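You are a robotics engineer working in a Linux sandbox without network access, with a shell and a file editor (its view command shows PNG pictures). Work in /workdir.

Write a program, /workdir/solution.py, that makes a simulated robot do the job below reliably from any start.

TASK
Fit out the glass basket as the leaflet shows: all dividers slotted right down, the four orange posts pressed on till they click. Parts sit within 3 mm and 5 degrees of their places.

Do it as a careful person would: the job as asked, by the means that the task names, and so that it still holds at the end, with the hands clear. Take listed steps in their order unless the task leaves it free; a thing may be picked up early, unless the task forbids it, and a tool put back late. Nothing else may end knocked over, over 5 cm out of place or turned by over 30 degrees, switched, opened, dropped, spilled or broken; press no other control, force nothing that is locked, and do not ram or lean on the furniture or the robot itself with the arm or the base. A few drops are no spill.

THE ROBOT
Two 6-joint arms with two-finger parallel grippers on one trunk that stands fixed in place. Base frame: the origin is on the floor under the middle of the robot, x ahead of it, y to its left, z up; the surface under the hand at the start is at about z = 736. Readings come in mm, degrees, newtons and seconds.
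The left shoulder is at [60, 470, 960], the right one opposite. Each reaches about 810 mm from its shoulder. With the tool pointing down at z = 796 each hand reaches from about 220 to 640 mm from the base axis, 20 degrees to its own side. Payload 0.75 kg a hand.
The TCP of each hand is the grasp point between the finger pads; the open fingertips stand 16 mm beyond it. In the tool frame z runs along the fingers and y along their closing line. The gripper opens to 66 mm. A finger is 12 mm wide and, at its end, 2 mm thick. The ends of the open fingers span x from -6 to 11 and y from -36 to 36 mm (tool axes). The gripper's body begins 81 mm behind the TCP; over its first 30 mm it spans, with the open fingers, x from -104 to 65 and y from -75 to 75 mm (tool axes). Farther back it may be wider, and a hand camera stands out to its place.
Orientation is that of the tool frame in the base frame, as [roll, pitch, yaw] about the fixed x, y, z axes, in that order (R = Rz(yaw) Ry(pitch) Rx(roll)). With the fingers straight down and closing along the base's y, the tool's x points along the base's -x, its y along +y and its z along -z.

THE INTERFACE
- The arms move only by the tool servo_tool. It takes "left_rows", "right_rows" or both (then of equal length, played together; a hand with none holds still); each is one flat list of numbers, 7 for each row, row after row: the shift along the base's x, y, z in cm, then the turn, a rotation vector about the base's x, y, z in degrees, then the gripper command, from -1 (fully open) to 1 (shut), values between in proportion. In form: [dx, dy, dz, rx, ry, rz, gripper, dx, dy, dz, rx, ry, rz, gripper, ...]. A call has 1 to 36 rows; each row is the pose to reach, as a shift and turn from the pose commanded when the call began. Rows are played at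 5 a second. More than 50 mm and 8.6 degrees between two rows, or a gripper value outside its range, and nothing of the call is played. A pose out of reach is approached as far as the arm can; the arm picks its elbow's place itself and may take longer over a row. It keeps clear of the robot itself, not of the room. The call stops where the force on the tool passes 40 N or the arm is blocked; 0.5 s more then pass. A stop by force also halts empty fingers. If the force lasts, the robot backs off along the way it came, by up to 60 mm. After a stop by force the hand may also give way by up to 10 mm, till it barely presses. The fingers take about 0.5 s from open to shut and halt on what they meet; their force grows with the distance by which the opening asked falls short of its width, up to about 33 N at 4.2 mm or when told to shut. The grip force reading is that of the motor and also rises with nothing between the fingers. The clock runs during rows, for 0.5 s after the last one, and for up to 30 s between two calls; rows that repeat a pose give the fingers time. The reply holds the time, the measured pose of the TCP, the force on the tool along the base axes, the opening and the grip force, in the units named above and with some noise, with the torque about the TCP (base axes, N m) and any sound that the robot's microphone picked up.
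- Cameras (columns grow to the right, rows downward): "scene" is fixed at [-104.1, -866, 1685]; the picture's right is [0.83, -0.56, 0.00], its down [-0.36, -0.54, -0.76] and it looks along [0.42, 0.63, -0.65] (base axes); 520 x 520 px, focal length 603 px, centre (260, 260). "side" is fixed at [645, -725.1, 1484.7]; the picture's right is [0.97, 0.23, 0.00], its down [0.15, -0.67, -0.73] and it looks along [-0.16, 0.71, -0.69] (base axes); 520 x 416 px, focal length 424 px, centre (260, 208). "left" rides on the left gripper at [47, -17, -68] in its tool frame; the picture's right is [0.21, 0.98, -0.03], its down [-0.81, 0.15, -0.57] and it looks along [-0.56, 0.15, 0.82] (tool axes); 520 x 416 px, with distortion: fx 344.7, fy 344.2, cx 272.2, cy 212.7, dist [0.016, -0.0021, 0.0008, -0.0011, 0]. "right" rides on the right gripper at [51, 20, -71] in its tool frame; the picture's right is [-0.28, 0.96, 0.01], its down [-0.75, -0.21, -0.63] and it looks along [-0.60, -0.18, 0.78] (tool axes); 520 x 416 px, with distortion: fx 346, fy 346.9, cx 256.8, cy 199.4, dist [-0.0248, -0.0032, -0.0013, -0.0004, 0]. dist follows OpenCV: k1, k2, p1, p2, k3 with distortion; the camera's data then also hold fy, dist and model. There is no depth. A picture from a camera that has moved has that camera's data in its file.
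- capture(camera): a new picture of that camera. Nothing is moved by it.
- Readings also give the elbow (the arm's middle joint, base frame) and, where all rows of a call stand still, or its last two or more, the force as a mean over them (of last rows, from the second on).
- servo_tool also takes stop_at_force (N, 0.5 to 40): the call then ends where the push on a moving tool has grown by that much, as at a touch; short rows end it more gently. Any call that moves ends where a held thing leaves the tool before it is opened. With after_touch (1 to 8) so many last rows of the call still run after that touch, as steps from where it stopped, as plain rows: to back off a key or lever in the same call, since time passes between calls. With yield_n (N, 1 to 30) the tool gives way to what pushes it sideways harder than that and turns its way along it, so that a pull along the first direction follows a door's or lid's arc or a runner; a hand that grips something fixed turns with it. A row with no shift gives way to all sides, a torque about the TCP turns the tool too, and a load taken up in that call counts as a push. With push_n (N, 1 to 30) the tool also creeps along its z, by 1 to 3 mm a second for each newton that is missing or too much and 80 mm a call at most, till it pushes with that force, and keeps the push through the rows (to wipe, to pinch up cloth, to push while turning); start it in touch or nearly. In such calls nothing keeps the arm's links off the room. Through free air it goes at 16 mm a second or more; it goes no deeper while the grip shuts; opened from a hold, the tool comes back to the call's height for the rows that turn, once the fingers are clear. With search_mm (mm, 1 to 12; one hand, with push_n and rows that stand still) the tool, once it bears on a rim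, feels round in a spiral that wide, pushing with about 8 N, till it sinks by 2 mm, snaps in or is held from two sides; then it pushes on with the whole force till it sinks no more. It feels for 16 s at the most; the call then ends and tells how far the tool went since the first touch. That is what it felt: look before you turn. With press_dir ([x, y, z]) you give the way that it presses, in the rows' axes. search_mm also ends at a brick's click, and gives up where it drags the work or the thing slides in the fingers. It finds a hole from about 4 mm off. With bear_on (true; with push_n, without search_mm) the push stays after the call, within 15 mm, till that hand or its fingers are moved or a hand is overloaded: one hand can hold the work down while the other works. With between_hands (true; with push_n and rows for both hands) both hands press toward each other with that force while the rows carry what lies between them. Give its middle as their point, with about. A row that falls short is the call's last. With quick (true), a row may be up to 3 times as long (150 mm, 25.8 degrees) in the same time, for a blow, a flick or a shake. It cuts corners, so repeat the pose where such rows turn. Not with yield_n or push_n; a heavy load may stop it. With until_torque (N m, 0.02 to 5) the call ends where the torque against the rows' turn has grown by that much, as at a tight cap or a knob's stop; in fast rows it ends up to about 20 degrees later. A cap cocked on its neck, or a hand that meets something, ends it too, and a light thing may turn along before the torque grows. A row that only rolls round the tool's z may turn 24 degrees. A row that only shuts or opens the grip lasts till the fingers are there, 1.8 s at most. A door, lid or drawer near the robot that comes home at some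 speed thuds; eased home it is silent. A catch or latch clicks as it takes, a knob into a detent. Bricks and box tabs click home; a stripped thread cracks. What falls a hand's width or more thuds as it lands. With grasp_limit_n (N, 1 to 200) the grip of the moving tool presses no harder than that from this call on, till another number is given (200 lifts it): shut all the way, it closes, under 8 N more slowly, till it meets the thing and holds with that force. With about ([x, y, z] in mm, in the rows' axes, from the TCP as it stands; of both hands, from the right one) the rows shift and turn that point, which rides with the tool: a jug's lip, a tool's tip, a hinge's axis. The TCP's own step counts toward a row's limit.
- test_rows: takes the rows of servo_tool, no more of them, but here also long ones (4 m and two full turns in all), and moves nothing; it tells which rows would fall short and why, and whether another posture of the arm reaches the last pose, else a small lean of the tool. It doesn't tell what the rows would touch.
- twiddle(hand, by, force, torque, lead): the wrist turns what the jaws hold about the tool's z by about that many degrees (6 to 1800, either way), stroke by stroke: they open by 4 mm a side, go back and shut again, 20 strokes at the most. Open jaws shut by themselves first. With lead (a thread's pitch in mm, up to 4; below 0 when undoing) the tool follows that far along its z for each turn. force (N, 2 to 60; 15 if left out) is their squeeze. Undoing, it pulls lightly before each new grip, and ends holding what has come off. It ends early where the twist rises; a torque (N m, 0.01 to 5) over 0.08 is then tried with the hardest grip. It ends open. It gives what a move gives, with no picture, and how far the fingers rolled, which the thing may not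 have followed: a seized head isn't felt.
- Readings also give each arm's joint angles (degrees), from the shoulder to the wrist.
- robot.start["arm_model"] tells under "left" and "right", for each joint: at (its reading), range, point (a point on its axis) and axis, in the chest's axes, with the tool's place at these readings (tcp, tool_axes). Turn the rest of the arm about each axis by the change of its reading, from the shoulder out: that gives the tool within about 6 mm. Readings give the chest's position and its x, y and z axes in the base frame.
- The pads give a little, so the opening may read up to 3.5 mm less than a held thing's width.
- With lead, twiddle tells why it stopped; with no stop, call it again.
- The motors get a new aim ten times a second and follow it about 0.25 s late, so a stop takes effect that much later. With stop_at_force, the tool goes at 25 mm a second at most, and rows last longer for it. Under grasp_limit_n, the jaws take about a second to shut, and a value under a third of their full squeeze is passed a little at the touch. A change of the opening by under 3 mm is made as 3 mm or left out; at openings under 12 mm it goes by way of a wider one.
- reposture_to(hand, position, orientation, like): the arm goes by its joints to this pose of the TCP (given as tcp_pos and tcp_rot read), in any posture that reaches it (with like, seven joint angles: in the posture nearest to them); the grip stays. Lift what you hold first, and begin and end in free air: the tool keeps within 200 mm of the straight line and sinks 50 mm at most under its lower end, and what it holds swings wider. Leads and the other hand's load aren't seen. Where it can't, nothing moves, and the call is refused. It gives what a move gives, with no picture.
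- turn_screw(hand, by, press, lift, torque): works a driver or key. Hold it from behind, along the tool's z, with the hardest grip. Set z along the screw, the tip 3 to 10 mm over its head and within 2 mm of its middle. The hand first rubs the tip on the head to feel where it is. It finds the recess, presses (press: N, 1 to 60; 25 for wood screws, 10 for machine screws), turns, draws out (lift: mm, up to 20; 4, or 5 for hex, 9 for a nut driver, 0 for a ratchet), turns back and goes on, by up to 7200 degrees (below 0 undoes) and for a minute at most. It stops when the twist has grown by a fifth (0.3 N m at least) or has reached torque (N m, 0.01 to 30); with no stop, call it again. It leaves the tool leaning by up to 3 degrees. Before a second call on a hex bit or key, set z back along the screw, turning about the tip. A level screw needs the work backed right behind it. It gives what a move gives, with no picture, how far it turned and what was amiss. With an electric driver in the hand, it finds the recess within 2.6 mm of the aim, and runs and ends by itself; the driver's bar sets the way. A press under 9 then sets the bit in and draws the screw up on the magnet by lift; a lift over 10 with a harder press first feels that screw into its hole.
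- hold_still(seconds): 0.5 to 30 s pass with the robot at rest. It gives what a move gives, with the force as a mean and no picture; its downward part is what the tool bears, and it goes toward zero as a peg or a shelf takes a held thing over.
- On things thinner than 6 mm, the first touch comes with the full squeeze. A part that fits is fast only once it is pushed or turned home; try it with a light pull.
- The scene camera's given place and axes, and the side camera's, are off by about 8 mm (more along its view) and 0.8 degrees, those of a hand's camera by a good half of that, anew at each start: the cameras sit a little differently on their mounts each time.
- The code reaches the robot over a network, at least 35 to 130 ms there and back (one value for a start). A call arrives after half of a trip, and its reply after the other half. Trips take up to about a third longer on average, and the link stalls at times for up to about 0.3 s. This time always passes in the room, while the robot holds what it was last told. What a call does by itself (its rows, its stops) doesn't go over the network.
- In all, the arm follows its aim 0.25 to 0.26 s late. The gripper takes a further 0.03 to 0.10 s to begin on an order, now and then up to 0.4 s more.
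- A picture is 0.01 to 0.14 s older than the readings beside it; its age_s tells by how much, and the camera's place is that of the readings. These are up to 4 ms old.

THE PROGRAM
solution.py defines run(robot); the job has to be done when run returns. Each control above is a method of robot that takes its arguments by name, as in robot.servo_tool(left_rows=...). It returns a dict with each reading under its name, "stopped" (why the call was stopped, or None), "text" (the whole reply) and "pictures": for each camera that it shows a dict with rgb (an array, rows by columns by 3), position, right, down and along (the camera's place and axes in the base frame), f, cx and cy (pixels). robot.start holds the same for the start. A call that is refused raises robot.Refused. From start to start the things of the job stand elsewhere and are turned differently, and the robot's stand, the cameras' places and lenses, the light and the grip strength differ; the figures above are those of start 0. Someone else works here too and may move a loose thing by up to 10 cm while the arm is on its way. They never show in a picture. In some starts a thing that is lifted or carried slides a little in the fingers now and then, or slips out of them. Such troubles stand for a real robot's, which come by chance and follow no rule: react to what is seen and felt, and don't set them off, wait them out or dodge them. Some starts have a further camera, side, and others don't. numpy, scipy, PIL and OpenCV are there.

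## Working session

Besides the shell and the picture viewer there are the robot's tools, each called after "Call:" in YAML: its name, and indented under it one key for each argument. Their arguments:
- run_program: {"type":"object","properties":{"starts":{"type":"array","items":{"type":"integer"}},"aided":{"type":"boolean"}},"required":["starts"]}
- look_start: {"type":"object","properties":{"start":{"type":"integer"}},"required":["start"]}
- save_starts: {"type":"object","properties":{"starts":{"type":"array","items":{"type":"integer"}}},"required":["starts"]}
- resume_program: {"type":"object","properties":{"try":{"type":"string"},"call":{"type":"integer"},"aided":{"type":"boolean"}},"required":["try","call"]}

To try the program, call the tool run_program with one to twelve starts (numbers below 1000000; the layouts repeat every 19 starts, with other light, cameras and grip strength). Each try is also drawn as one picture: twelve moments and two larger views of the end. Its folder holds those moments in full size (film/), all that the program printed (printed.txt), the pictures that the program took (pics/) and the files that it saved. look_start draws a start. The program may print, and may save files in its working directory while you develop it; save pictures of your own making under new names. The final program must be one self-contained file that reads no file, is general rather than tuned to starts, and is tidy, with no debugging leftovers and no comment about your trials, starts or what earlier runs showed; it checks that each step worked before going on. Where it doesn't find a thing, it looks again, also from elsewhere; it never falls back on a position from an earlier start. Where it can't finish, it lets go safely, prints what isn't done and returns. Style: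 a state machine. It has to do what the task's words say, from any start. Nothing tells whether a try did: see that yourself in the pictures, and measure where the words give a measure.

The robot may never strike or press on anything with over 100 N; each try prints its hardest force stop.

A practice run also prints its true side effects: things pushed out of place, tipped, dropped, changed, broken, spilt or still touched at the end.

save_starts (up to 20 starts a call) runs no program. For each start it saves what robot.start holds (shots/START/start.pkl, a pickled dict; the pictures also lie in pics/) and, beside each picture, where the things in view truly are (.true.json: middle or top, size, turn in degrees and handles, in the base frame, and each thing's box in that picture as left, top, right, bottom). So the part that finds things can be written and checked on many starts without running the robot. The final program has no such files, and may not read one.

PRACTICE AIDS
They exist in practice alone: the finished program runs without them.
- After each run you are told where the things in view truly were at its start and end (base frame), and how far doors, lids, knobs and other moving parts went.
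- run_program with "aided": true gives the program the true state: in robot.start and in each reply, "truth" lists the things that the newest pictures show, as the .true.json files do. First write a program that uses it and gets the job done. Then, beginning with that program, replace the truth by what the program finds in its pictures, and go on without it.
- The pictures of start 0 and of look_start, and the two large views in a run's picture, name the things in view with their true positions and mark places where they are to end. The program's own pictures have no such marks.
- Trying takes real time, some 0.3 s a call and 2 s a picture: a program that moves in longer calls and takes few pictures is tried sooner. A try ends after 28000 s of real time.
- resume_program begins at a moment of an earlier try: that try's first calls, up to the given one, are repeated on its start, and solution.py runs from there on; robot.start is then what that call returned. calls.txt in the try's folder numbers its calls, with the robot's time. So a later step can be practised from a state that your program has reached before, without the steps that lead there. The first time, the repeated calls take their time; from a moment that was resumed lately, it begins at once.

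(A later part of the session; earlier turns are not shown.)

View /workdir/v/a.png

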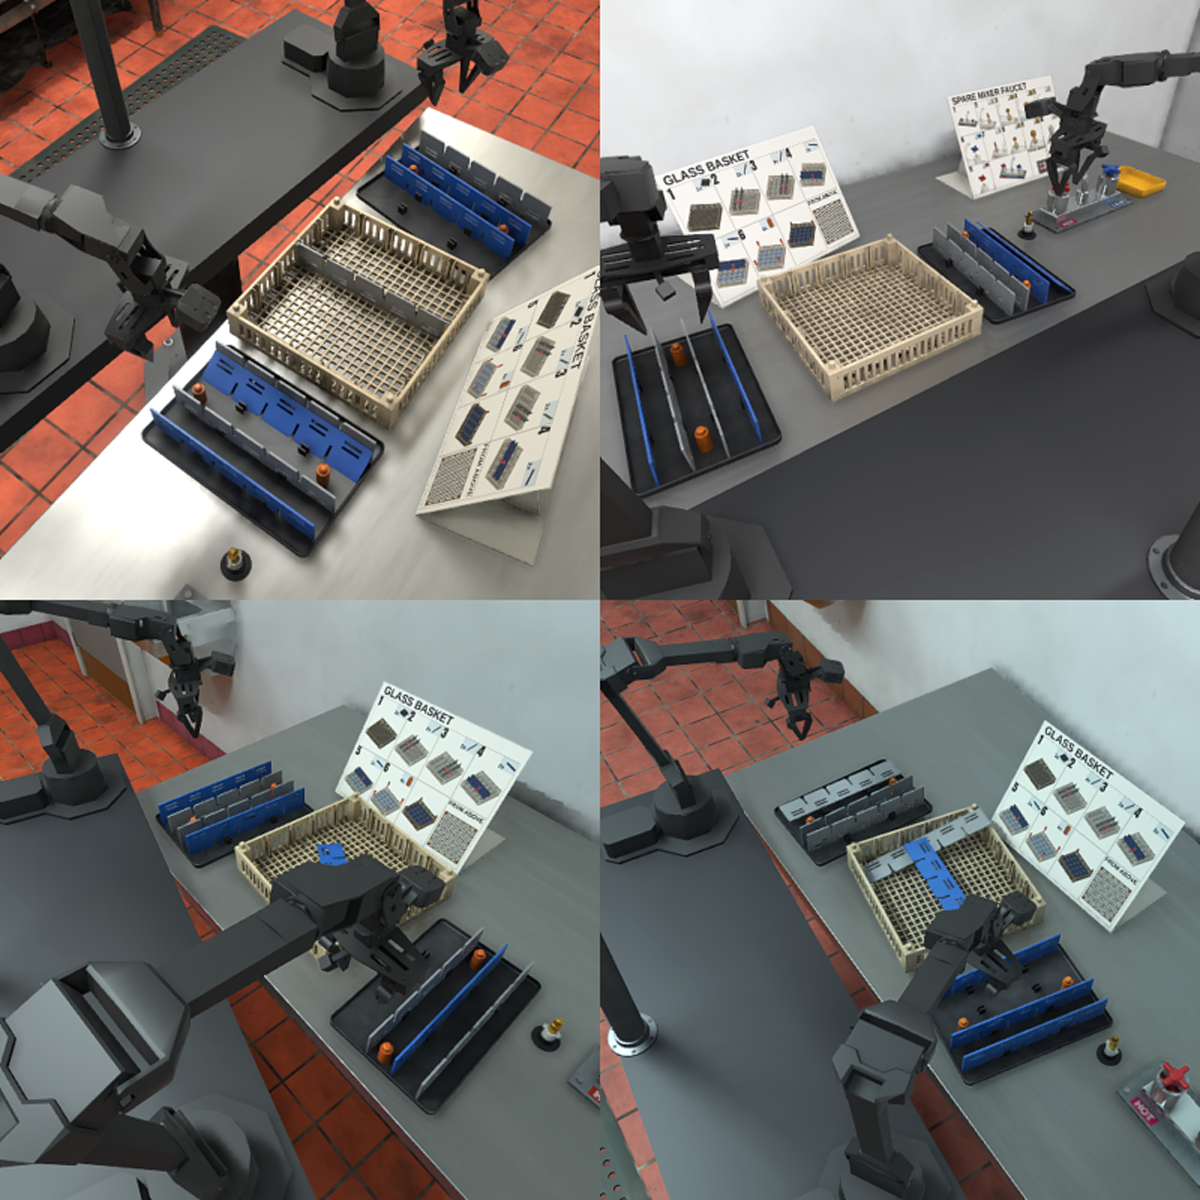

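```bash
cd /workdir && wc -l src/* && cat src/a_geometry.py src/b_picture.py
```

```text
  146 src/a_geometry.py
  215 src/b_picture.py
  188 src/c_basket.py
  285 src/d_parts.py
  256 src/e_arm.py
  573 src/f_job.py
 1663 total
import collections
import copy
import functools
import itertools

import cv2
import numpy as np
from scipy.ndimage import gaussian_filter1d, maximum_filter
from scipy.optimize import least_squares
from scipy.spatial.transform import Rotation

# --------------------------------------------------------------------------
# Poses: 4 x 4 matrices in mm; angles in degrees
# --------------------------------------------------------------------------

X, Y, Z = np.eye(3)
NONE = np.zeros(3)
norm = np.linalg.norm
inverse = np.linalg.inv


def shift(offset):
    matrix = np.eye(4)
    matrix[:3, 3] = offset
    return matrix


def turn(axis, degrees):
    """A turn about a unit axis; an array of angles gives an array of poses."""
    angle = np.radians(np.asarray(degrees, float))[..., None, None]
    x, y, z = axis
    cross = np.array([[0, -z, y, 0], [z, 0, -x, 0], [-y, x, 0, 0], [0, 0, 0, 0]])
    return np.eye(4) + np.sin(angle) * cross + (1 - np.cos(angle)) * (cross @ cross)


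def nudged(pose, change):
    """The pose turned about its own origin by change[:3] and shifted by change[3:]."""
    result = shift(pose[:3, 3] + change[3:])
    result[:3, :3] = cv2.Rodrigues(np.radians(change[:3]))[0] @ pose[:3, :3]
    return result


def difference(pose, other):
    """The change that nudges other into pose."""
    rotation = pose[..., :3, :3] @ np.swapaxes(other[..., :3, :3], -1, -2)
    angles = Rotation.from_matrix(rotation).as_rotvec(degrees=True)
    return np.concatenate([angles, pose[..., :3, 3] - other[..., :3, 3]], -1)


def carried(pose, points):
    return np.asarray(points, float) @ pose[:3, :3].T + pose[:3, 3]


def heading(direction):
    return np.degrees(np.arctan2(direction[1], direction[0]))


def wrapped(degrees, period=360):
    return (degrees + period / 2) % period - period / 2


def levelled(pose):
    return shift(pose[:3, 3]) @ turn(Z, heading(pose[:3, 0]))


def raised(pose, height):
    return shift(height * Z) @ pose


def hand_pose(point, yaw=0, lean=0):
    """Fingers down at point, closing across the heading yaw, tips leaning toward it."""
    return shift(point) @ turn(Z, yaw) @ turn(Y, 180 - lean)


def clearance(points, solids):
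    """How far the points keep from all (pose, boxes); a box is two opposite corners."""
    gaps = [np.inf]
    for pose, boxes in solids:
        offsets = np.abs(carried(inverse(pose), points)[:, None] - boxes.mean(1))
        gaps.append((offsets - np.ptp(boxes, axis=1) / 2).max(2).min())
    return min(gaps)


def cheapest(options):
    """Of options that begin with their cost, the first that costs least."""
    return min(options, key=lambda option: option[0])


class Trouble(Exception):
    """A step did not work out."""


class Chain:
    """One arm's kinematics: waist, shoulder, elbow, forearm roll, wrist, tool roll."""

    def __init__(self, model, chest):
        points = np.array(model["point"])
        self.shoulder = points[1] + chest
        self.upper = norm(points[3] - points[1])
        self.fore = norm(points[5] - points[3])
        self.hand = norm(model["tcp"] - points[5])

    def links(self, joints):
        """The frame after each joint, then the tool's."""
        q = np.moveaxis(joints, -1, 0)
        waist = shift(self.shoulder) @ turn(Z, q[0])
        upper = waist @ turn(Y, q[1])
        fore = upper @ shift(self.upper * Z) @ turn(Y, q[2])
        roll = fore @ shift(self.fore * Z) @ turn(Z, q[3])
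        wrist = roll @ turn(Y, q[4])
        return waist, upper, fore, roll, wrist, wrist @ shift(self.hand * Z) @ turn(Z, q[5])

    def forward(self, joints):
        return self.links(joints)[-1]

    def jacobian(self, joints):
        """The tool's change, as in nudged, for a degree of each joint."""
        links = np.array(self.links(joints))
        axes = links[range(6), :3, [2, 1, 1, 2, 1, 2]]
        levers = links[-1, :3, 3] - links[:, :3, 3]
        return np.vstack([axes.T, np.radians(np.cross(axes, levers)).T])

    def wrist(self, tool):
        return tool[:3, 3] - self.hand * tool[:3, 2] - self.shoulder

    def backward(self, tool):
        """The joints for a pose; beyond reach, those of the stretched arm."""
        wrist = self.wrist(tool)
        cosine = (wrist @ wrist - self.upper ** 2 - self.fore ** 2) / (2 * self.upper * self.fore)
        bend = np.arccos(np.clip(cosine, -0.97, 0.98))
        inner = np.arctan2(self.fore * np.sin(bend), self.upper + self.fore * np.cos(bend))
        rise = np.arctan2(norm(wrist[:2]), wrist[2]) - inner
        rest = (turn(Z, heading(wrist)) @ turn(Y, np.degrees(rise + bend))).T @ tool
        return np.degrees([np.arctan2(wrist[1], wrist[0]), rise, bend,
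                           np.arctan2(rest[1, 2], rest[0, 2]),
                           np.arccos(np.clip(rest[2, 2], -1, 1)),
                           np.arctan2(rest[2, 1], -rest[2, 0])])

    def loads(self, joints):
        """Roughly the torque of the arm's own weight on each joint, in N m."""
        links = np.array(self.links(joints))
        axes = links[range(6), :3, [2, 1, 1, 2, 1, 2]]
        upper, fore, hand = np.cross(links[[1, 2, 5], :3, 2], -Z) * [[5.5], [3.2], [0.6]]
        return (axes * [NONE, upper + fore + hand, fore + hand, hand, hand, NONE]).sum(1)


# --------------------------------------------------------------------------
# Pictures, and fitting a thing's edges to them
# --------------------------------------------------------------------------
# An edge sample is four vectors in the thing's frame: its point, the edge's
# direction, the way to its brighter side (or NONE) and the side from which it
# shows (or NONE).

ON_TABLE = (1e-3, 1e-3, 10, 20, 20, 1e-3)


def hidden(points, eye, boxes):
    """Which points have one of the boxes between them and the eye."""
    rays = eye - points
    rays[np.abs(rays) < 1e-6] = 1e-6
    first, second = ((boxes[None, :, k] - points[:, None]) / rays[:, None] for k in (0, 1))
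    enter, leave = np.minimum(first, second).max(2), np.maximum(first, second).min(2)
    return ((enter < leave) & (leave > 0) & (enter < 1)).any(1)


def unsigned(edges):
    return edges * [[1], [1], [0], [1]]


def sampled(image, pixels):
    return cv2.remap(image, pixels.astype(np.float32), None, cv2.INTER_LINEAR,
                     borderMode=cv2.BORDER_REPLICATE)


def blurred(image, sigma):
    return cv2.GaussianBlur(image, (0, 0), sigma)


class Picture:
    """An undistorted picture with its camera's pose and what stands in its way."""

    def __init__(self, data, balance=1):
        self.focal = np.array([data["f"], data.get("fy", data["f"])])
        self.centre = np.array([data["cx"], data["cy"]]) - 0.5
        self.lens = np.eye(3)
        self.lens[:2] = np.c_[np.diag(self.focal), self.centre]
        rgb = (np.asarray(data["rgb"], float) * balance).astype(np.float32)
        self.size = np.array(rgb.shape[1::-1])
        maps = cv2.initUndistortRectifyMap(self.lens, np.array(data.get("dist", np.zeros(5))),
                                           None, self.lens, rgb.shape[1::-1], cv2.CV_32FC1)
        rgb = cv2.remap(rgb, *maps, cv2.INTER_CUBIC, borderMode=cv2.BORDER_REPLICATE)
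        self.rgb = np.maximum(blurred(rgb, 0.6), 0)
        self.gray = self.rgb.mean(2)
        self.pose = shift(data["position"])
        axes = np.transpose([data["right"], data["down"], data["along"]])
        self.pose[:3, :3] = Rotation.from_matrix(axes).as_matrix()
        self.blockers = []

    @property
    def eye(self):
        return self.pose[:3, 3]

    def orange(self):
        """The same picture, the brighter the more orange it is: about 50 to 80 on a post."""
        red, _, blue = np.moveaxis(self.rgb, 2, 0)
        tinted = copy.copy(self)
        tinted.gray = np.maximum(100 * (red - blue) / (red + blue + 20), 0)
        tinted.rgb = np.dstack([np.minimum(tinted.gray, 55)] * 3)
        return tinted

    def behind(self, solids):
        """The same picture, with these (pose, boxes) in its way as well."""
        other = copy.copy(self)
        other.blockers = self.blockers + solids
        vars(other).pop("orange", None)
        return other

    def colours(self, points):
        return sampled(self.rgb, self.project(points)[None])[0]

    def ray(self, pixel):
        return self.pose[:3, :3] @ np.r_[(pixel - self.centre) / self.focal, 1]

    def project(self, points):
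        local = (points - self.eye) @ self.pose[:3, :3]
        return local[..., :2] / np.maximum(local[..., 2:], 1e-3) * self.focal + self.centre

    def shows(self, points, solids=()):
        """Which points lie in the picture and behind none of the (pose, boxes) given."""
        pixels = self.project(points)
        seen = ((pixels > 7) & (pixels < self.size - 8)).all(1)
        for pose, boxes in [*self.blockers, *solids]:
            back = inverse(pose)
            seen[seen] = ~hidden(carried(back, points[seen]), carried(back, self.eye), boxes)
        return seen

    def plan(self, plane, half, step):
        """The picture laid onto a pose's x-y plane, a mask of what it covers, and the axis."""
        axis = np.arange(-half, half + step / 2, step)
        local = inverse(self.pose) @ plane @ shift([-half, -half, 0])
        warp = self.lens @ (local[:3, [0, 1, 3]] * [step, step, 1])
        detail = step * self.focal[0] / abs(self.eye[2] - plane[2, 3])
        image = cv2.warpPerspective(blurred(self.rgb, 0.25 * detail), warp, (len(axis),) * 2,
                                    flags=cv2.WARP_INVERSE_MAP | cv2.INTER_LINEAR,
                                    borderMode=cv2.BORDER_REPLICATE)
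        coarse = np.linspace(-half, half, 100)
        points = np.stack(np.meshgrid(coarse, coarse, [0]), -1).reshape(-1, 3)
        seen = self.shows(carried(plane, points)).reshape(100, 100).astype(np.float32)
        return image, cv2.resize(seen, image.shape[:2]) > 0.9, axis

    def matches(self, plane, edges, reach, angles, step):
        """How well edges that lie in a plane fit, for each turn and each shift within it."""
        margin = int(norm(edges[:, 0, :2], axis=1).max() / step) + 2
        count = 2 * int(reach / step) + 1
        image, seen, _ = self.plan(plane, (count // 2 + margin) * step, step)
        image = np.log(image + 25)
        slopes = [cv2.Sobel(image, -1, 1 - k, k, scale=4) for k in (0, 1)]

        @functools.cache
        def evidence(bearing, signed):
            cosine, sine = turn(Z, bearing)[:2, 0].tolist()
            across = cosine * slopes[0] + sine * slopes[1]
            along = np.abs(cosine * slopes[1] - sine * slopes[0])
            clear = ((across if signed else np.abs(across)) - along).mean(2)
            return (np.tanh(np.maximum(clear, 0)) - 0.35) * seen

        scores = np.zeros((len(angles), count, count), np.float32)
        for score, angle in zip(scores, angles):
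            for point, direction, bright, _ in edges @ turn(Z, angle)[:3, :3].T:
                bearing = heading(bright) if bright.any() else heading(direction) + 90
                column, row = np.rint(point[:2] / step).astype(int) + margin
                score += evidence(round(bearing / 12) * 12, bright.any())[
                    row:row + count, column:column + count]
        return scores / len(edges)

    def laid(self, pose, edges):
        """Each sample's pixel, direction and normal, and the sign of its brighter side."""
        pixels, ahead, bright = (self.project(carried(pose, edges[:, 0] + offset))
                                 for offset in (0, edges[:, 1], edges[:, 2]))
        along = (ahead - pixels) / (norm(ahead - pixels, axis=1, keepdims=True) + 1e-9)
        normal = along[:, ::-1] * [1, -1]
        return pixels, along, normal, np.sign(((bright - pixels) * normal).sum(1))[:, None]

    def steps(self, pose, edges, width):
        """How much brighter it is width mm to each sample's bright side than to the other."""
        if not len(edges):
            return np.zeros(0)
        pixels, _, normal, sign = self.laid(pose, edges)
        reach = sign * normal * (1 + width * self.focal[0] / norm(self.eye - pose[:3, 3]))
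        return np.subtract(*sampled(self.gray, np.array([pixels + reach, pixels - reach])))

    def find_edges(self, pose, edges, span):
        """Each sample's normal, the place of the edge found along it, and a weight."""
        pixels, along, normal, sign = self.laid(pose, edges)
        steps = np.arange(-span - 1, span + 1.01, 0.5)
        across = pixels[:, None] + steps[:, None] * normal[:, None]
        profile = sum(sampled(self.rgb, across + k * along[:, None]) for k in (-1, 0, 1)) / 3
        slope = profile[:, 2:] - profile[:, :-2]
        slope = np.where(sign == 0, np.sqrt((slope ** 2).mean(2)), slope.mean(2) * sign)
        before, here, after, steps = slope[:, :-2], slope[:, 1:-1], slope[:, 2:], steps[2:-2]
        peaks = np.where((here >= before) & (here > after), np.maximum(here, 0), 0)
        best = np.arange(len(edges)), (peaks * np.exp(-0.5 * (steps / span) ** 2)).argmax(1)
        curve = np.minimum(before[best] - 2 * here[best] + after[best], -1e-6)
        offset = steps[best[1]] + np.clip(0.25 * (before[best] - after[best]) / curve, -0.3, 0.3)
        return normal, (pixels * normal).sum(1) + offset, np.clip((peaks[best] - 2) / 4, 0, 1)

    def misses(self, pose, edges, normal, found):
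        """How far the samples lie from the edges found, and how nudging the pose moves them."""
        points = carried(pose, edges[:, 0])
        local = (points - self.eye) @ self.pose[:3, :3]
        scaled = normal * self.focal / local[:, 2:]
        rate = np.c_[scaled, -(scaled * local[:, :2]).sum(1) / local[:, 2]] @ self.pose[:3, :3].T
        return (found - (self.project(points) * normal).sum(1),
                np.c_[np.radians(np.cross(points - pose[:3, 3], rate)), rate])

    def agreement(self, pose, edges, slack=1):
        """From 0 to 1 for each sample: whether the picture has an edge there."""
        if not len(edges):
            return np.zeros(0)
        normal, found, weight = self.find_edges(pose, edges, 2 * slack)
        return weight * np.exp(-0.8 * (self.misses(pose, edges, normal, found)[0] / slack) ** 2)


def fitted(pose, views, spans, spread=(10, 10, 10, 20, 20, 20), expected=None):
    """The pose that best lays the edges onto each (picture, edges) of views.

    spans: how far edges are sought, in pixels, round by round.  spread: how far
    the pose may lie from the expected one, about and along its own axes.
    """
    expected = pose if expected is None else expected
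    prior = np.kron(np.eye(2), expected[:3, :3].T) / np.array(spread)[:, None]
    prior = prior.T @ prior
    views = [(picture, edges) for picture, edges in views if len(edges)]
    for span in spans:
        finds = [picture.find_edges(pose, edges, span) for picture, edges in views]
        for _ in range(3):
            matrix, pull = prior.copy(), prior @ difference(expected, pose)
            for (picture, edges), (normal, found, weight) in zip(views, finds):
                miss, rate = picture.misses(pose, edges, normal, found)
                weight = weight / (1 + (3 * miss / span) ** 2)
                matrix += rate.T @ (rate * weight[:, None])
                pull += rate.T @ (miss * weight)
            pose = nudged(pose, np.linalg.solve(matrix, pull))
    return pose


def agreement(pose, views, slack=1):
    """The share of all the views' samples that lie on an edge."""
    scores = np.concatenate([picture.agreement(pose, edges, slack) for picture, edges in views])
    return scores.sum() / (len(scores) + 3)


def best_matches(scores, plane, angles, step):
    """The poses at which the scores of Picture.matches peak, the best first."""
    peaks = np.argwhere((scores == maximum_filter(scores, 7)) & (scores > 0.12 * scores.max()))
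    for index in sorted(map(tuple, peaks), key=scores.__getitem__, reverse=True):
        y, x = (np.array(index[1:]) - scores.shape[1] // 2) * step
        yield plane @ shift([x, y, 0]) @ turn(Z, angles[index[0]])
```

```bash
cd /workdir && cat src/c_basket.py
```

```text
# --------------------------------------------------------------------------
# The basket.  The kit's measures are for scale 1; the scale is measured.
# --------------------------------------------------------------------------

PITCH, BAR, FLOOR = 17.0, 4.3, 7.5
INNER, OUTER, RIM = 170.8, 177.3, 69.9
BLOCK, BLOCK_TOP = 149.4, 70.5
SLOTS = np.array([-102.0, -34.0, 34.0, 102.0])
PEG, PEG_TOP = 163.4, 86.3
BEIGE = np.array([1.11, 1.04, 0.85])        # each camera is balanced to show the rim like this


def four_ways(vectors):
    return np.concatenate([np.array(vectors, float) @ turn(Z, 90 * k)[:3, :3].T
                           for k in range(4)])


def scaled_edges(edges, scale):
    return np.array(edges, float) * np.array([scale, 1, 1, 1])[:, None]


def facing(edges, eye):
    return edges[((eye - edges[:, 0]) * edges[:, 3]).sum(1) >= 0]


class Basket:
    """Finds the basket's pose (origin under its middle) in a picture."""

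    GRID = four_ways([[[PITCH * i + BAR / 2, PITCH * j, FLOOR], Y, -X, NONE]
                      for i in range(-9, 10) for j in np.arange(-8.5, 9)])
    RIMS = four_ways(
        [edge for y in np.arange(-144.0, 145, 4) for edge in (
            [[INNER, y, RIM], Y, X, NONE],
            [[OUTER, y, RIM + 0.7], Y, NONE, -X],
            [[OUTER, y, RIM], Y, -X, X])]
        + [[[BLOCK, side * y, BLOCK_TOP], Y, X, NONE]
           for y in range(153, 170, 4) for side in (1, -1)])
    BOXES = four_ways([[[INNER + 0.8, -176, 0], [OUTER - 1.5, 176, RIM - 0.6]],
                       [[BLOCK + 0.6, BLOCK + 0.6, 0], [176, 176, RIM - 0.6]],
                       [[PEG - 7, PEG - 7, 0], [PEG + 7, PEG + 7, PEG_TOP]]]
                      + [[[INNER - 9, y - 7, 0], [INNER, y + 7, RIM - 0.6]] for y in SLOTS])

    def __init__(self, scale):
        self.scale = scale
        self.grid, self.rims = scaled_edges(self.GRID, scale), scaled_edges(self.RIMS, scale)
        self.boxes = self.BOXES * scale
        self.bulk = np.array([[[-184, -184, 0], [184, 184, RIM + 2]]]) * scale
        self.contents = []

    def solids(self, pose):
        return [(pose, self.boxes), *((pose @ seat, boxes) for seat, boxes in self.contents)]

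    def in_view(self, picture, pose):
        """The samples of the floor's grid and of the rims that the picture should show."""
        eye = carried(inverse(pose), picture.eye)
        steep = norm(self.grid[:, 0, :2] - eye[:2], axis=1) < 1.7 * eye[2]
        return [edges[picture.shows(carried(pose, edges[:, 0]), self.solids(pose))]
                for edges in (self.grid[steep], facing(self.rims, eye))]

    def refined(self, picture, pose, spans=(3, 2, 1.5, 1.5)):
        return fitted(pose, [(picture, np.concatenate(self.in_view(picture, pose)))], spans)

    def rim_tints(self, picture, pose, rims):
        """The colours on the rim beside its samples, each scaled to a mean of 1."""
        if not len(rims):
            return np.zeros((0, 3))
        points = rims[:, 0].copy()
        points[:, :2] *= (INNER + OUTER) / 2 * self.scale / np.abs(points[:, :2]).max(1)[:, None]
        colours = picture.colours(carried(pose, points)) + 1
        return colours / colours.mean(1, keepdims=True)

    def is_at(self, pictures, pose, expected):
        """Whether the grid and beige rims are where the pose has them.

        A pose that is not the expected one needs the rims of both directions.
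        """
        groups = []
        for picture in pictures:
            grid, rims = self.in_view(picture, pose)
            beige = norm(self.rim_tints(picture, pose, rims) - BEIGE, axis=1) < 0.11
            scores = picture.agreement(pose, rims) * beige
            lengthwise = np.abs(rims[:, 1, 0]) > 0.5
            groups.append([picture.agreement(pose, grid), scores[lengthwise], scores[~lengthwise]])
        grid, *rims = (np.concatenate(group) for group in zip(*groups))
        if expected:
            rims = [np.concatenate(rims)]
        if not expected or rims[0].sum() / (len(rims[0]) + 10) < 0.62 or grid.sum() < 0.5 * len(grid) - 20: note('is_at', expected, [(len(g), round(float(g.mean()), 2)) for g in (grid, *rims) if len(g)])
        return (grid.sum() > (0.25 if expected else 0.45) * len(grid) - 20
                and all(scores.sum() > 0.45 * (len(scores) + 10) for scores in rims))

    def spotted(self, picture, plane):
        """A rough pose: where the plane shows most of a square grid of the floor's pitch."""
        step = 3.0
        image, seen, axis = picture.plan(plane @ shift(FLOOR * Z), 480, step)
        gray = np.log(image.mean(2) + 20)
        detail = np.clip(gray - blurred(gray, 3), -0.3, 0.3) * seen
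        x, y = np.meshgrid(axis, axis)
        finds = []
        for yaw in np.arange(-45, 45, 7.5):
            strengths = []
            for dx, dy, _ in turn(Z, yaw)[:3, :2].T:
                wave = detail * np.exp(2j * np.pi * (x * dx + y * dy) / (PITCH * self.scale))
                strengths.append(norm(blurred(np.dstack([wave.real, wave.imag]), 5), axis=2))
            strength = np.minimum(*strengths) ** 2
            total = cv2.blur(strength, (110, 110), borderType=cv2.BORDER_CONSTANT)
            row, column = np.unravel_index(total.argmax(), total.shape)
            weight = strength * (np.hypot(x - axis[column], y - axis[row]) < 230) + 1e-12
            middle = [np.average(x, weights=weight), np.average(y, weights=weight), 0]
            finds.append((total.max(), yaw, middle))
        _, yaw, middle = max(finds)
        return plane @ shift(middle) @ turn(Z, yaw)

    def squared(self, picture, pose):
        """The pose turned about the camera till its axes run along the picture's edges."""
        gray = blurred(picture.gray, 0.6)
        slopes = np.dstack([cv2.Scharr(gray, -1, 1, 0), cv2.Scharr(gray, -1, 0, 1)])
        grid = carried(pose, self.grid[:, 0])
        pixels = picture.project(grid[picture.shows(grid)]).astype(int)
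        near = np.zeros(gray.shape, np.uint8)
        near[pixels[:, 1], pixels[:, 0]] = 1
        outlines = cv2.Canny(np.clip(gray, 0, 255).astype(np.uint8), 20, 50)
        rows, columns = np.nonzero(outlines & cv2.dilate(near, np.ones((41, 41))))
        slopes = slopes[rows, columns]
        lines = np.c_[slopes, -(slopes * np.c_[columns, rows]).sum(1)] @ picture.lens
        lines /= norm(lines, axis=1, keepdims=True) + 1e-9
        camera = inverse(pose) @ picture.pose
        for width in np.repeat([0.15, 0.1, 0.05, 0.03], [3, 5, 8, 8]):
            planes = lines @ camera[:3, :3].T
            axes = np.eye(3)[np.abs(planes).argmin(1)]
            miss, rate = (planes * axes).sum(1), np.cross(planes, axes)
            weight = norm(slopes, axis=1) * np.exp(-0.5 * (miss / width) ** 2)
            change = np.linalg.solve(rate.T @ (rate * weight[:, None]) + np.eye(3),
                                     rate.T @ (weight * miss))
            camera = nudged(camera, np.r_[-np.degrees(change), NONE])
        return picture.pose @ inverse(camera)

    def on_grid(self, picture, pose):
        """The pose shifted till its grid has the pitch and phase that the picture shows."""
        pitch = PITCH * self.scale
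        floor = pose @ shift(FLOOR * self.scale * Z)
        image, seen, axis = picture.plan(floor, 140, 1.0)
        eye = carried(inverse(floor), picture.eye)
        seen &= np.hypot(axis - eye[0], axis[:, None] - eye[1]) < 1.5 * eye[2]
        gray = image.mean(2)
        detail = (gray - cv2.blur(gray, (17, 17))) * seen
        pitches = pitch * np.linspace(0.85, 1.15, 300)
        waves = np.exp(2j * np.pi * axis / pitches[:, None]) @ np.c_[detail.sum(0), detail.sum(1)]
        best = np.abs(waves).prod(1).argmax()
        origin = np.r_[np.angle(waves[best]) / (2 * np.pi) * pitches[best], 0]
        return pose @ shift(eye - (eye - origin) * pitch / pitches[best])

    def sought(self, picture, pose):
        """The empty basket's pose, from a guess that may be tilted and far off; or None."""
        pose = self.on_grid(picture, self.squared(picture, pose))
        pose = fitted(pose, [(picture, self.in_view(picture, pose)[0])], (3, 2, 1.5))

        def merit(option):
            grid, rims = self.in_view(picture, option)
            return ((picture.agreement(option, grid[::3]) - 0.6).sum()
                    + (picture.agreement(option, rims[::2]) - 0.35).sum())

        for axis, cells in ((X, 8), (Y, 8), (X, 3), (Y, 3)):
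            steps = PITCH * self.scale * np.arange(-cells, cells + 1)
            pose = max((pose @ shift(step * axis) for step in steps), key=merit)
        pose = self.refined(picture, pose)
        scores = [agreement(pose, [(picture, edges)]) for edges in self.in_view(picture, pose)]
        return pose if min(scores) > 0.7 else None

    def followed(self, pictures, pose):
        """The pose after it may have slid on the table; None if the pictures do not tell."""
        def guesses():
            yield pose
            plane, angles = pose @ shift(RIM * self.scale * Z), np.arange(-30, 30, 0.75)
            scores = sum(picture.matches(plane, self.rims[self.rims[:, 2].any(1)][::3], 130,
                                         angles, 2) for picture in pictures)
            for match in itertools.islice(best_matches(scores, plane, angles, 2), 6):
                yield match @ inverse(plane) @ pose

        for guess in guesses():
            for spans in ((5, 3), (2, 1.5)):
                views = [(p, np.concatenate(self.in_view(p, guess))) for p in pictures]
                guess = fitted(guess, views, spans, ON_TABLE)
            loose = fitted(guess, views, (2, 1.5), (0.2, 0.2, 0.2, 1, 1, 1))
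            if self.is_at(pictures, loose, norm(difference(guess, pose) * [3, 3, 3, 1, 1, 1]) < 7):
                return guess
        return None
```

```bash
cd /workdir && cat src/d_parts.py
```

```text
# --------------------------------------------------------------------------
# The parts
# --------------------------------------------------------------------------

LENGTH, HEIGHT, THICK = 338.0, 61.0, 4.0
RADIUS, SHOULDER, NUB, TALL = 11.0, 36.0, 6.5, 48.5
TRAY_FLOOR, DIVIDER_SEAT, POST_SEAT = 4.0, 8.3, 72.3
UPRIGHT = (1e-3, 1e-3, 1e-3, 20, 20, 0.3)


class Grip:
    """A way to hold a part: the tool's pose in its frame, and the opening to come with."""

    def __init__(self, cost, pose, opening):
        self.cost, self.pose, self.opening = cost, pose, opening


@functools.cache
def divider_grips(scale):
    """By the faces, from above, where the fingers end in the middle of a cell."""
    return [Grip(cost + abs(lean - 15) / 100,
                 hand_pose([lean / 10 - offset * scale, 0, abs(lean) / 7 - depth], 0, lean), 14)
            for offset, depth, cost in ((68, 18, 0), (68, 11, 0.2), (135, 17, 0.5), (135, 11, 0.7))
            for lean in range(-10, 36, 5)]


@functools.cache
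def post_grips(scale):
    return [Grip(abs(lean - 25) / 100, hand_pose(24 * scale * Z, 0, lean) @ shift([-4, 0, -4]), 38)
            for lean in range(0, 51, 5)]


class Divider:
    """A divider's shape; its origin is the middle of its top edge, x runs along it."""

    spins = np.array([0, 180])

    def __init__(self, colour, scale):
        self.colour, self.scale, self.pose, self.in_hand = colour, scale, None, None
        self.grips, self.entry = divider_grips(scale), (RIM - DIVIDER_SEAT) * scale
        sides = (1, -1)
        along = np.arange(-164.0, 165, 4)
        outer = ([[[x, 0, 0], Z] for x in along]
                 + [[[x, 0, -HEIGHT], -Z] for x in along if np.abs(x - SLOTS).min() > 8]
                 + [[[k * LENGTH / 2, 0, -z], k * X] for k in sides for z in range(4, 58, 3)])
        inner = ([[[x + 2.5 * k, 0, -z], -k * X] for x in SLOTS for k in sides
                  for z in range(34, 53, 3)]
                 + [sample for x in range(-136, 137, 68) for z in (12, 22) for k in sides
                    for sample in ([[x + 17 * k, 0, -z], -k * X],
                                   [[x - 7, 0, 2.2 * k - z], -k * Z],
                                   [[x + 7, 0, 2.2 * k - z], -k * Z])])
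        self.outer, self.inner = np.array(outer, float), np.array(inner, float)
        for outline in (self.outer, self.inner):
            if colour == "grey":
                outline[:, :, 2] = [-HEIGHT, 0] - outline[:, :, 2]
            outline[:, 0] *= scale
        self.size = np.array([LENGTH, THICK, HEIGHT]) * scale
        self.boxes = np.array([[[-0.5, -0.7, -1.02], [0.5, 0.7, 0.02]]]) * self.size
        self.corners = np.array([[x, 0, z] for z in (-1, 0) for x in (-0.5, 0.5)]) * self.size
        self.top = np.array([[point + k * self.size[1] / 2 * Y, X, -k * Y, NONE]
                             for k in sides for point, normal in self.outer if normal[2] > 0])

    def face(self, eye):
        """The edges of the outline, the slots and the windows, as they show from eye."""
        front = np.sign(eye[1]) * self.size[1] / 2 * Y
        edges = [[point + front, np.cross(normal, Y), NONE, NONE]
                 for point, normal in [*self.outer, *self.inner] if (eye - point) @ normal <= 0]
        for point, normal in self.outer:
            steepness = (eye - point) @ normal / norm(eye - point)
            if steepness > 0.4 and normal[2] > 0:
                edges.append([point + front, X, Z - front, NONE])
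            elif steepness > 0:
                edges.append([point - front, np.cross(normal, Y), NONE, NONE])
        return np.array(edges)

    def views(self, pictures, pose, solids=()):
        """For each picture the top's edges if it looks down on them, else the face's."""
        views = []
        for picture in pictures:
            eye = carried(inverse(pose), picture.eye)
            edges = self.top if abs(eye[1]) < 0.6 * eye[2] else self.face(eye)
            views.append((picture, edges[picture.shows(carried(pose, edges[:, 0]), solids)]))
        return views

    def centred(self, pictures, pose, reach):
        """The pose slid lengthwise to where the top's colour breaks off at ends and slots."""
        along = np.arange(-190 - reach, 191 + reach, 1.0)
        points = carried(pose, np.outer(along, X))
        top = np.abs(along) < self.size[0] / 2
        if self.colour == "grey":
            top &= np.abs(along[:, None] / self.scale - SLOTS).min(1) > 6
        pattern = np.diff(top.astype(float))[reach:-reach]
        breaks = np.zeros(len(along) - 1)
        for picture in pictures:
            seen, shades = picture.shows(points), np.log(picture.colours(points) + 25)
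            if (seen & top).sum() > 40:
                unlike = np.tanh(norm(shades - np.median(shades[seen & top], 0), axis=1) / 0.5)
                breaks -= np.diff(unlike) * (seen[1:] & seen[:-1])
        fit = np.correlate(gaussian_filter1d(breaks, 2), pattern)
        return pose @ shift((fit.argmax() - reach) * X) if fit.max() > 0.03 else pose

    def followed(self, picture):
        """Its pose if it still stands where it stood, else None."""
        (_, edges), = self.views([picture], self.pose)
        near = norm(carried(self.pose, edges[:, 0]) - picture.eye, axis=1) < 230
        views = [(picture, edges[near])]
        pose = max((self.pose @ shift(y * Y) for y in np.arange(-6, 6, 0.4)),
                   key=lambda option: agreement(option, views, 1.5))
        pose = fitted(pose, views, (3, 2), (1e-3, 1e-3, 3, 1e-3, 10, 0.1))
        slid = norm(self.centred([picture], pose, 25)[:3, 3] - pose[:3, 3])
        note('divider followed', agreement(pose, views), difference(pose, self.pose), round(slid))
        return pose if slid < 10 and agreement(pose, views) > 0.5 else None

    def in_fingers(self, own, other, tool, solids):
        """Its pose, from the holding hand's picture and one of its face; or None."""
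        expected = tool @ self.in_hand

        def rated(guess):
            pose = guess
            for spans in ((4, 3), (2, 1.5)):
                face = self.face(carried(inverse(pose), other.eye))
                face = face[other.shows(carried(pose, face[:, 0]), solids)]
                points = carried(pose, self.top[:, 0])
                top = unsigned(self.top[own.shows(points) & (norm(points - own.eye, axis=1) > 45)])
                pose = fitted(pose, [(other, face), (own, top)], spans,
                              (0.15, 3, 0.15, 5, 0.3, 5), guess)
            upright = np.abs(face[:, 1, 2]) > 0.5
            return min(agreement(pose, [(other, face[some])]) for some in (upright, ~upright)), pose

        finds = [rated(expected)]
        if finds[0][0] < 0.55:
            flat = turn(X, 90)
            pivot = shift(carried(inverse(self.in_hand), NONE) * [1, 0, 1]) @ flat
            plane, angles = expected @ pivot, np.arange(-60, 60, 0.6)
            edges = self.face(carried(inverse(expected), other.eye))[::2]
            edges[:, 0] -= pivot[:3, 3]
            scores = other.matches(plane, edges @ flat[:3, :3], 25, angles, 1.5)
            finds += [rated(match @ inverse(pivot)) for match
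                      in itertools.islice(best_matches(scores, plane, angles, 1.5), 4)]
        score, pose = max(finds, key=lambda find: find[0])
        note('in fingers', score, len(finds), difference(inverse(expected) @ pose, np.eye(4)))
        return pose if score > 0.35 else None

    def sits(self, pictures, seat, solids):
        """Whether its top edge runs where it does when it is right down in the seat."""
        top = unsigned(self.top)
        views = [(picture, top[picture.shows(carried(seat, top[:, 0] + 2 * Z), solids)])
                 for picture in pictures]
        pose = fitted(seat, views, (3, 2, 1.5), (1e-3, 1, 0.1, 1e-3, 0.3, 3))
        proud = carried(inverse(seat) @ pose, self.corners[2:])[:, 2].max()
        note('seated', agreement(pose, views), proud, [len(e) for _, e in views])
        keep('seated', pose=pose, colour=self.colour)
        return agreement(pose, views) > 0.55 and proud < 2.5


def standing_dividers(pictures, table, scale):
    """The dividers that stand in a tray near table's origin, roughly along its x."""
    plain = Divider("blue", scale)
    plane, angles = table @ shift((TRAY_FLOOR + HEIGHT) * scale * Z), np.arange(-42, 42, 0.6)
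    scores = sum(picture.matches(plane, plain.top[::2], 200, angles, 1.5) for picture in pictures)
    found, tried = [], []

    def gaps(pose, other):
        return np.abs(carried(inverse(other) @ pose, plain.top[:, 0] * X)[:, 1])

    for pose in best_matches(scores, plane, angles, 1.5):
        if (len(tried) > 16 or any(gaps(pose, other.pose).min() < 5 for other in found)
                or any(gaps(pose, other).max() < 5 for other in tried)):
            continue
        tried.append(pose)
        views = plain.views(pictures, pose)
        tops = [picture.colours(carried(pose, edges[:, 0] * X)) for picture, edges in views
                if len(edges) > 20]
        if len(tops) < 2:
            continue
        red, _, blue = np.median(np.concatenate(tops), 0)
        part = Divider("blue" if blue > 1.5 * red else "grey", scale)
        pose = fitted(pose, views, (2, 1.5), (1e-3, 0.1, 3, 1e-3, 5, 0.3))
        part.pose = part.centred(pictures, pose, 45)
        score = agreement(part.pose, part.views(pictures, part.pose))
        if score > 0.3: note('divider', part.colour, round(blue / red, 2), part.pose[:3, 3], heading(pose[:3, 0]), score)
        if score > 0.5:
            found.append(part)
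    return found


class Post:
    """A post's shape; its origin is the middle of its foot, z runs up along it."""

    colour = "orange"
    spins = np.arange(0, 360, 15)

    def __init__(self, scale):
        self.scale, self.pose, self.in_hand = scale, None, None
        self.grips, self.entry = post_grips(scale), (PEG_TOP - POST_SEAT) * scale
        self.boxes = np.array([[[-12, -12, 0], [12, 12, TALL]]]) * scale
        self.corners = four_ways([[RADIUS, 0, 0], [NUB, 0, TALL]]) * scale

    def outline(self, eye):
        """The edges of its silhouette from eye."""
        eye = eye / self.scale
        edges = []
        for radius, low, high in ((RADIUS, 0, SHOULDER), (NUB, SHOULDER, TALL - 1)):
            graze = np.degrees(np.arccos(radius / max(norm(eye[:2]), radius)))
            for out in turn(Z, heading(eye) + np.array([graze, -graze]))[:, :3, 0]:
                edges += [[radius * out + z * Z, Z, -out, NONE]
                          for z in np.arange(low + 2, high - 1, 2) if graze > 60]
            for out in turn(Z, np.arange(0, 360, 120 / radius))[:, :3, 0]:
                for z, end in ((low, -Z), (high, Z)):
                    way = eye - radius * out - z * Z
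                    if (way @ out > 0) != (way @ end > 0):
                        edges.append([eye - way, np.cross(Z, out), -out - end, NONE])
        edges = np.array(edges)
        rays = eye - edges[:, 0]
        lines = edges[:, 0] + np.arange(-50, 50)[:, None, None] * rays / norm(eye)
        width = np.where(lines[..., 2] < SHOULDER, RADIUS, NUB) - 0.3
        inside = (norm(lines[..., :2], axis=2) < width) & (abs(lines[..., 2] - 24) < 24)
        return scaled_edges(edges[~inside.any(0)], self.scale)

    def views(self, pictures, pose, solids=()):
        outlines = [self.outline(carried(inverse(pose), picture.eye)) for picture in pictures]
        return [(picture.orange, edges[picture.shows(carried(pose, edges[:, 0]), solids)])
                for picture, edges in zip(pictures, outlines)]

    def refined(self, pictures, guess, spread, solids=()):
        """The pose near guess that fits best, and how well it fits each picture."""
        pose = guess
        for spans in ((14, 10), (7, 5), (3,)):
            pose = fitted(pose, self.views(pictures, pose, solids), spans, spread, guess)
        tinted = self.views(pictures, pose, solids)
        plain = [(picture, unsigned(edges)) for picture, (_, edges) in zip(pictures, tinted)]
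        pose = fitted(pose, plain, (3, 2, 1.5), spread, guess)
        return pose, [(picture.steps(pose, edges, 2.5) > 12).sum() / (len(edges) + 3)
                      for picture, edges in tinted]

    def followed(self, picture):
        """Its pose if it still stands where it stood, else None."""
        toward = turn(Z, heading(carried(inverse(self.pose), picture.eye)))
        pose, (score,) = self.refined([picture], self.pose @ toward,
                                      (1e-3, 1e-3, 1e-3, 0.1, 10, 0.1))
        note('post followed', score, difference(pose @ toward.T, self.pose))
        return pose @ toward.T if score > 0.6 else None

    def in_fingers(self, own, other, tool, solids):
        """Its pose, from the holding hand's picture and the other hand's; or None."""
        across = turn(Z, heading(self.in_hand[1, :3]) - 90)
        guess = tool @ self.in_hand @ across
        pose, scores = self.refined([own, other], guess, (0.2, 1.5, 1e-3, 3, 0.5, 3), solids)
        note('in fingers', min(scores), 1, difference(inverse(guess) @ pose, np.eye(4)))
        return pose @ across.T if scores[0] > 0.5 else None

    def sits(self, pictures, seat, solids):
        """Whether it stands on its seat."""
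        pose, scores = self.refined(pictures, seat, (1e-3, 1e-3, 1e-3, 1, 1, 3), solids)
        note('seated', max(scores), pose[2, 3] - seat[2, 3], np.array(scores), (pose - seat)[:2, 3])
        keep('seated', pose=pose, colour=self.colour)
        return max(scores) > 0.7 and norm(pose[:3, 3] - seat[:3, 3]) < 4


def orange_spots(picture, height):
    """The points at a height under which the picture has an orange patch of a post's size."""
    red, green, _ = np.moveaxis(picture.rgb, 2, 0)
    mask = (picture.orange.gray > 38) & (green < 0.72 * red) & (green > 0.25 * red)
    _, _, sizes, middles = cv2.connectedComponentsWithStats(mask.astype(np.uint8))
    for area, middle in zip(sizes[1:, cv2.CC_STAT_AREA], middles[1:]):
        ray = picture.ray(middle)
        depth = (height - picture.eye[2]) / ray[2]
        if 0 < depth < 700 and 200 < area * depth ** 2 / picture.focal.prod() < 1600:
            yield picture.eye + depth * ray


def standing_posts(pictures, table, scale):
    """The posts that stand on the table or in a tray."""
    found = []
    for picture in pictures:
        for spot in orange_spots(picture, table[2, 3] + 27):
            if all(norm(spot[:2] - other.pose[:2, 3]) > 20 for other in found):
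                part = Post(scale)
                part.pose, scores = part.refined(pictures, shift(spot - 23 * Z), UPRIGHT)
                if sorted(scores)[-2] > 0.6: note('post', part.pose[:3, 3] - table[2, 3] * Z, np.array(scores))
                if sorted(scores)[-2] > 0.8:
                    found.append(part)
    return found
```

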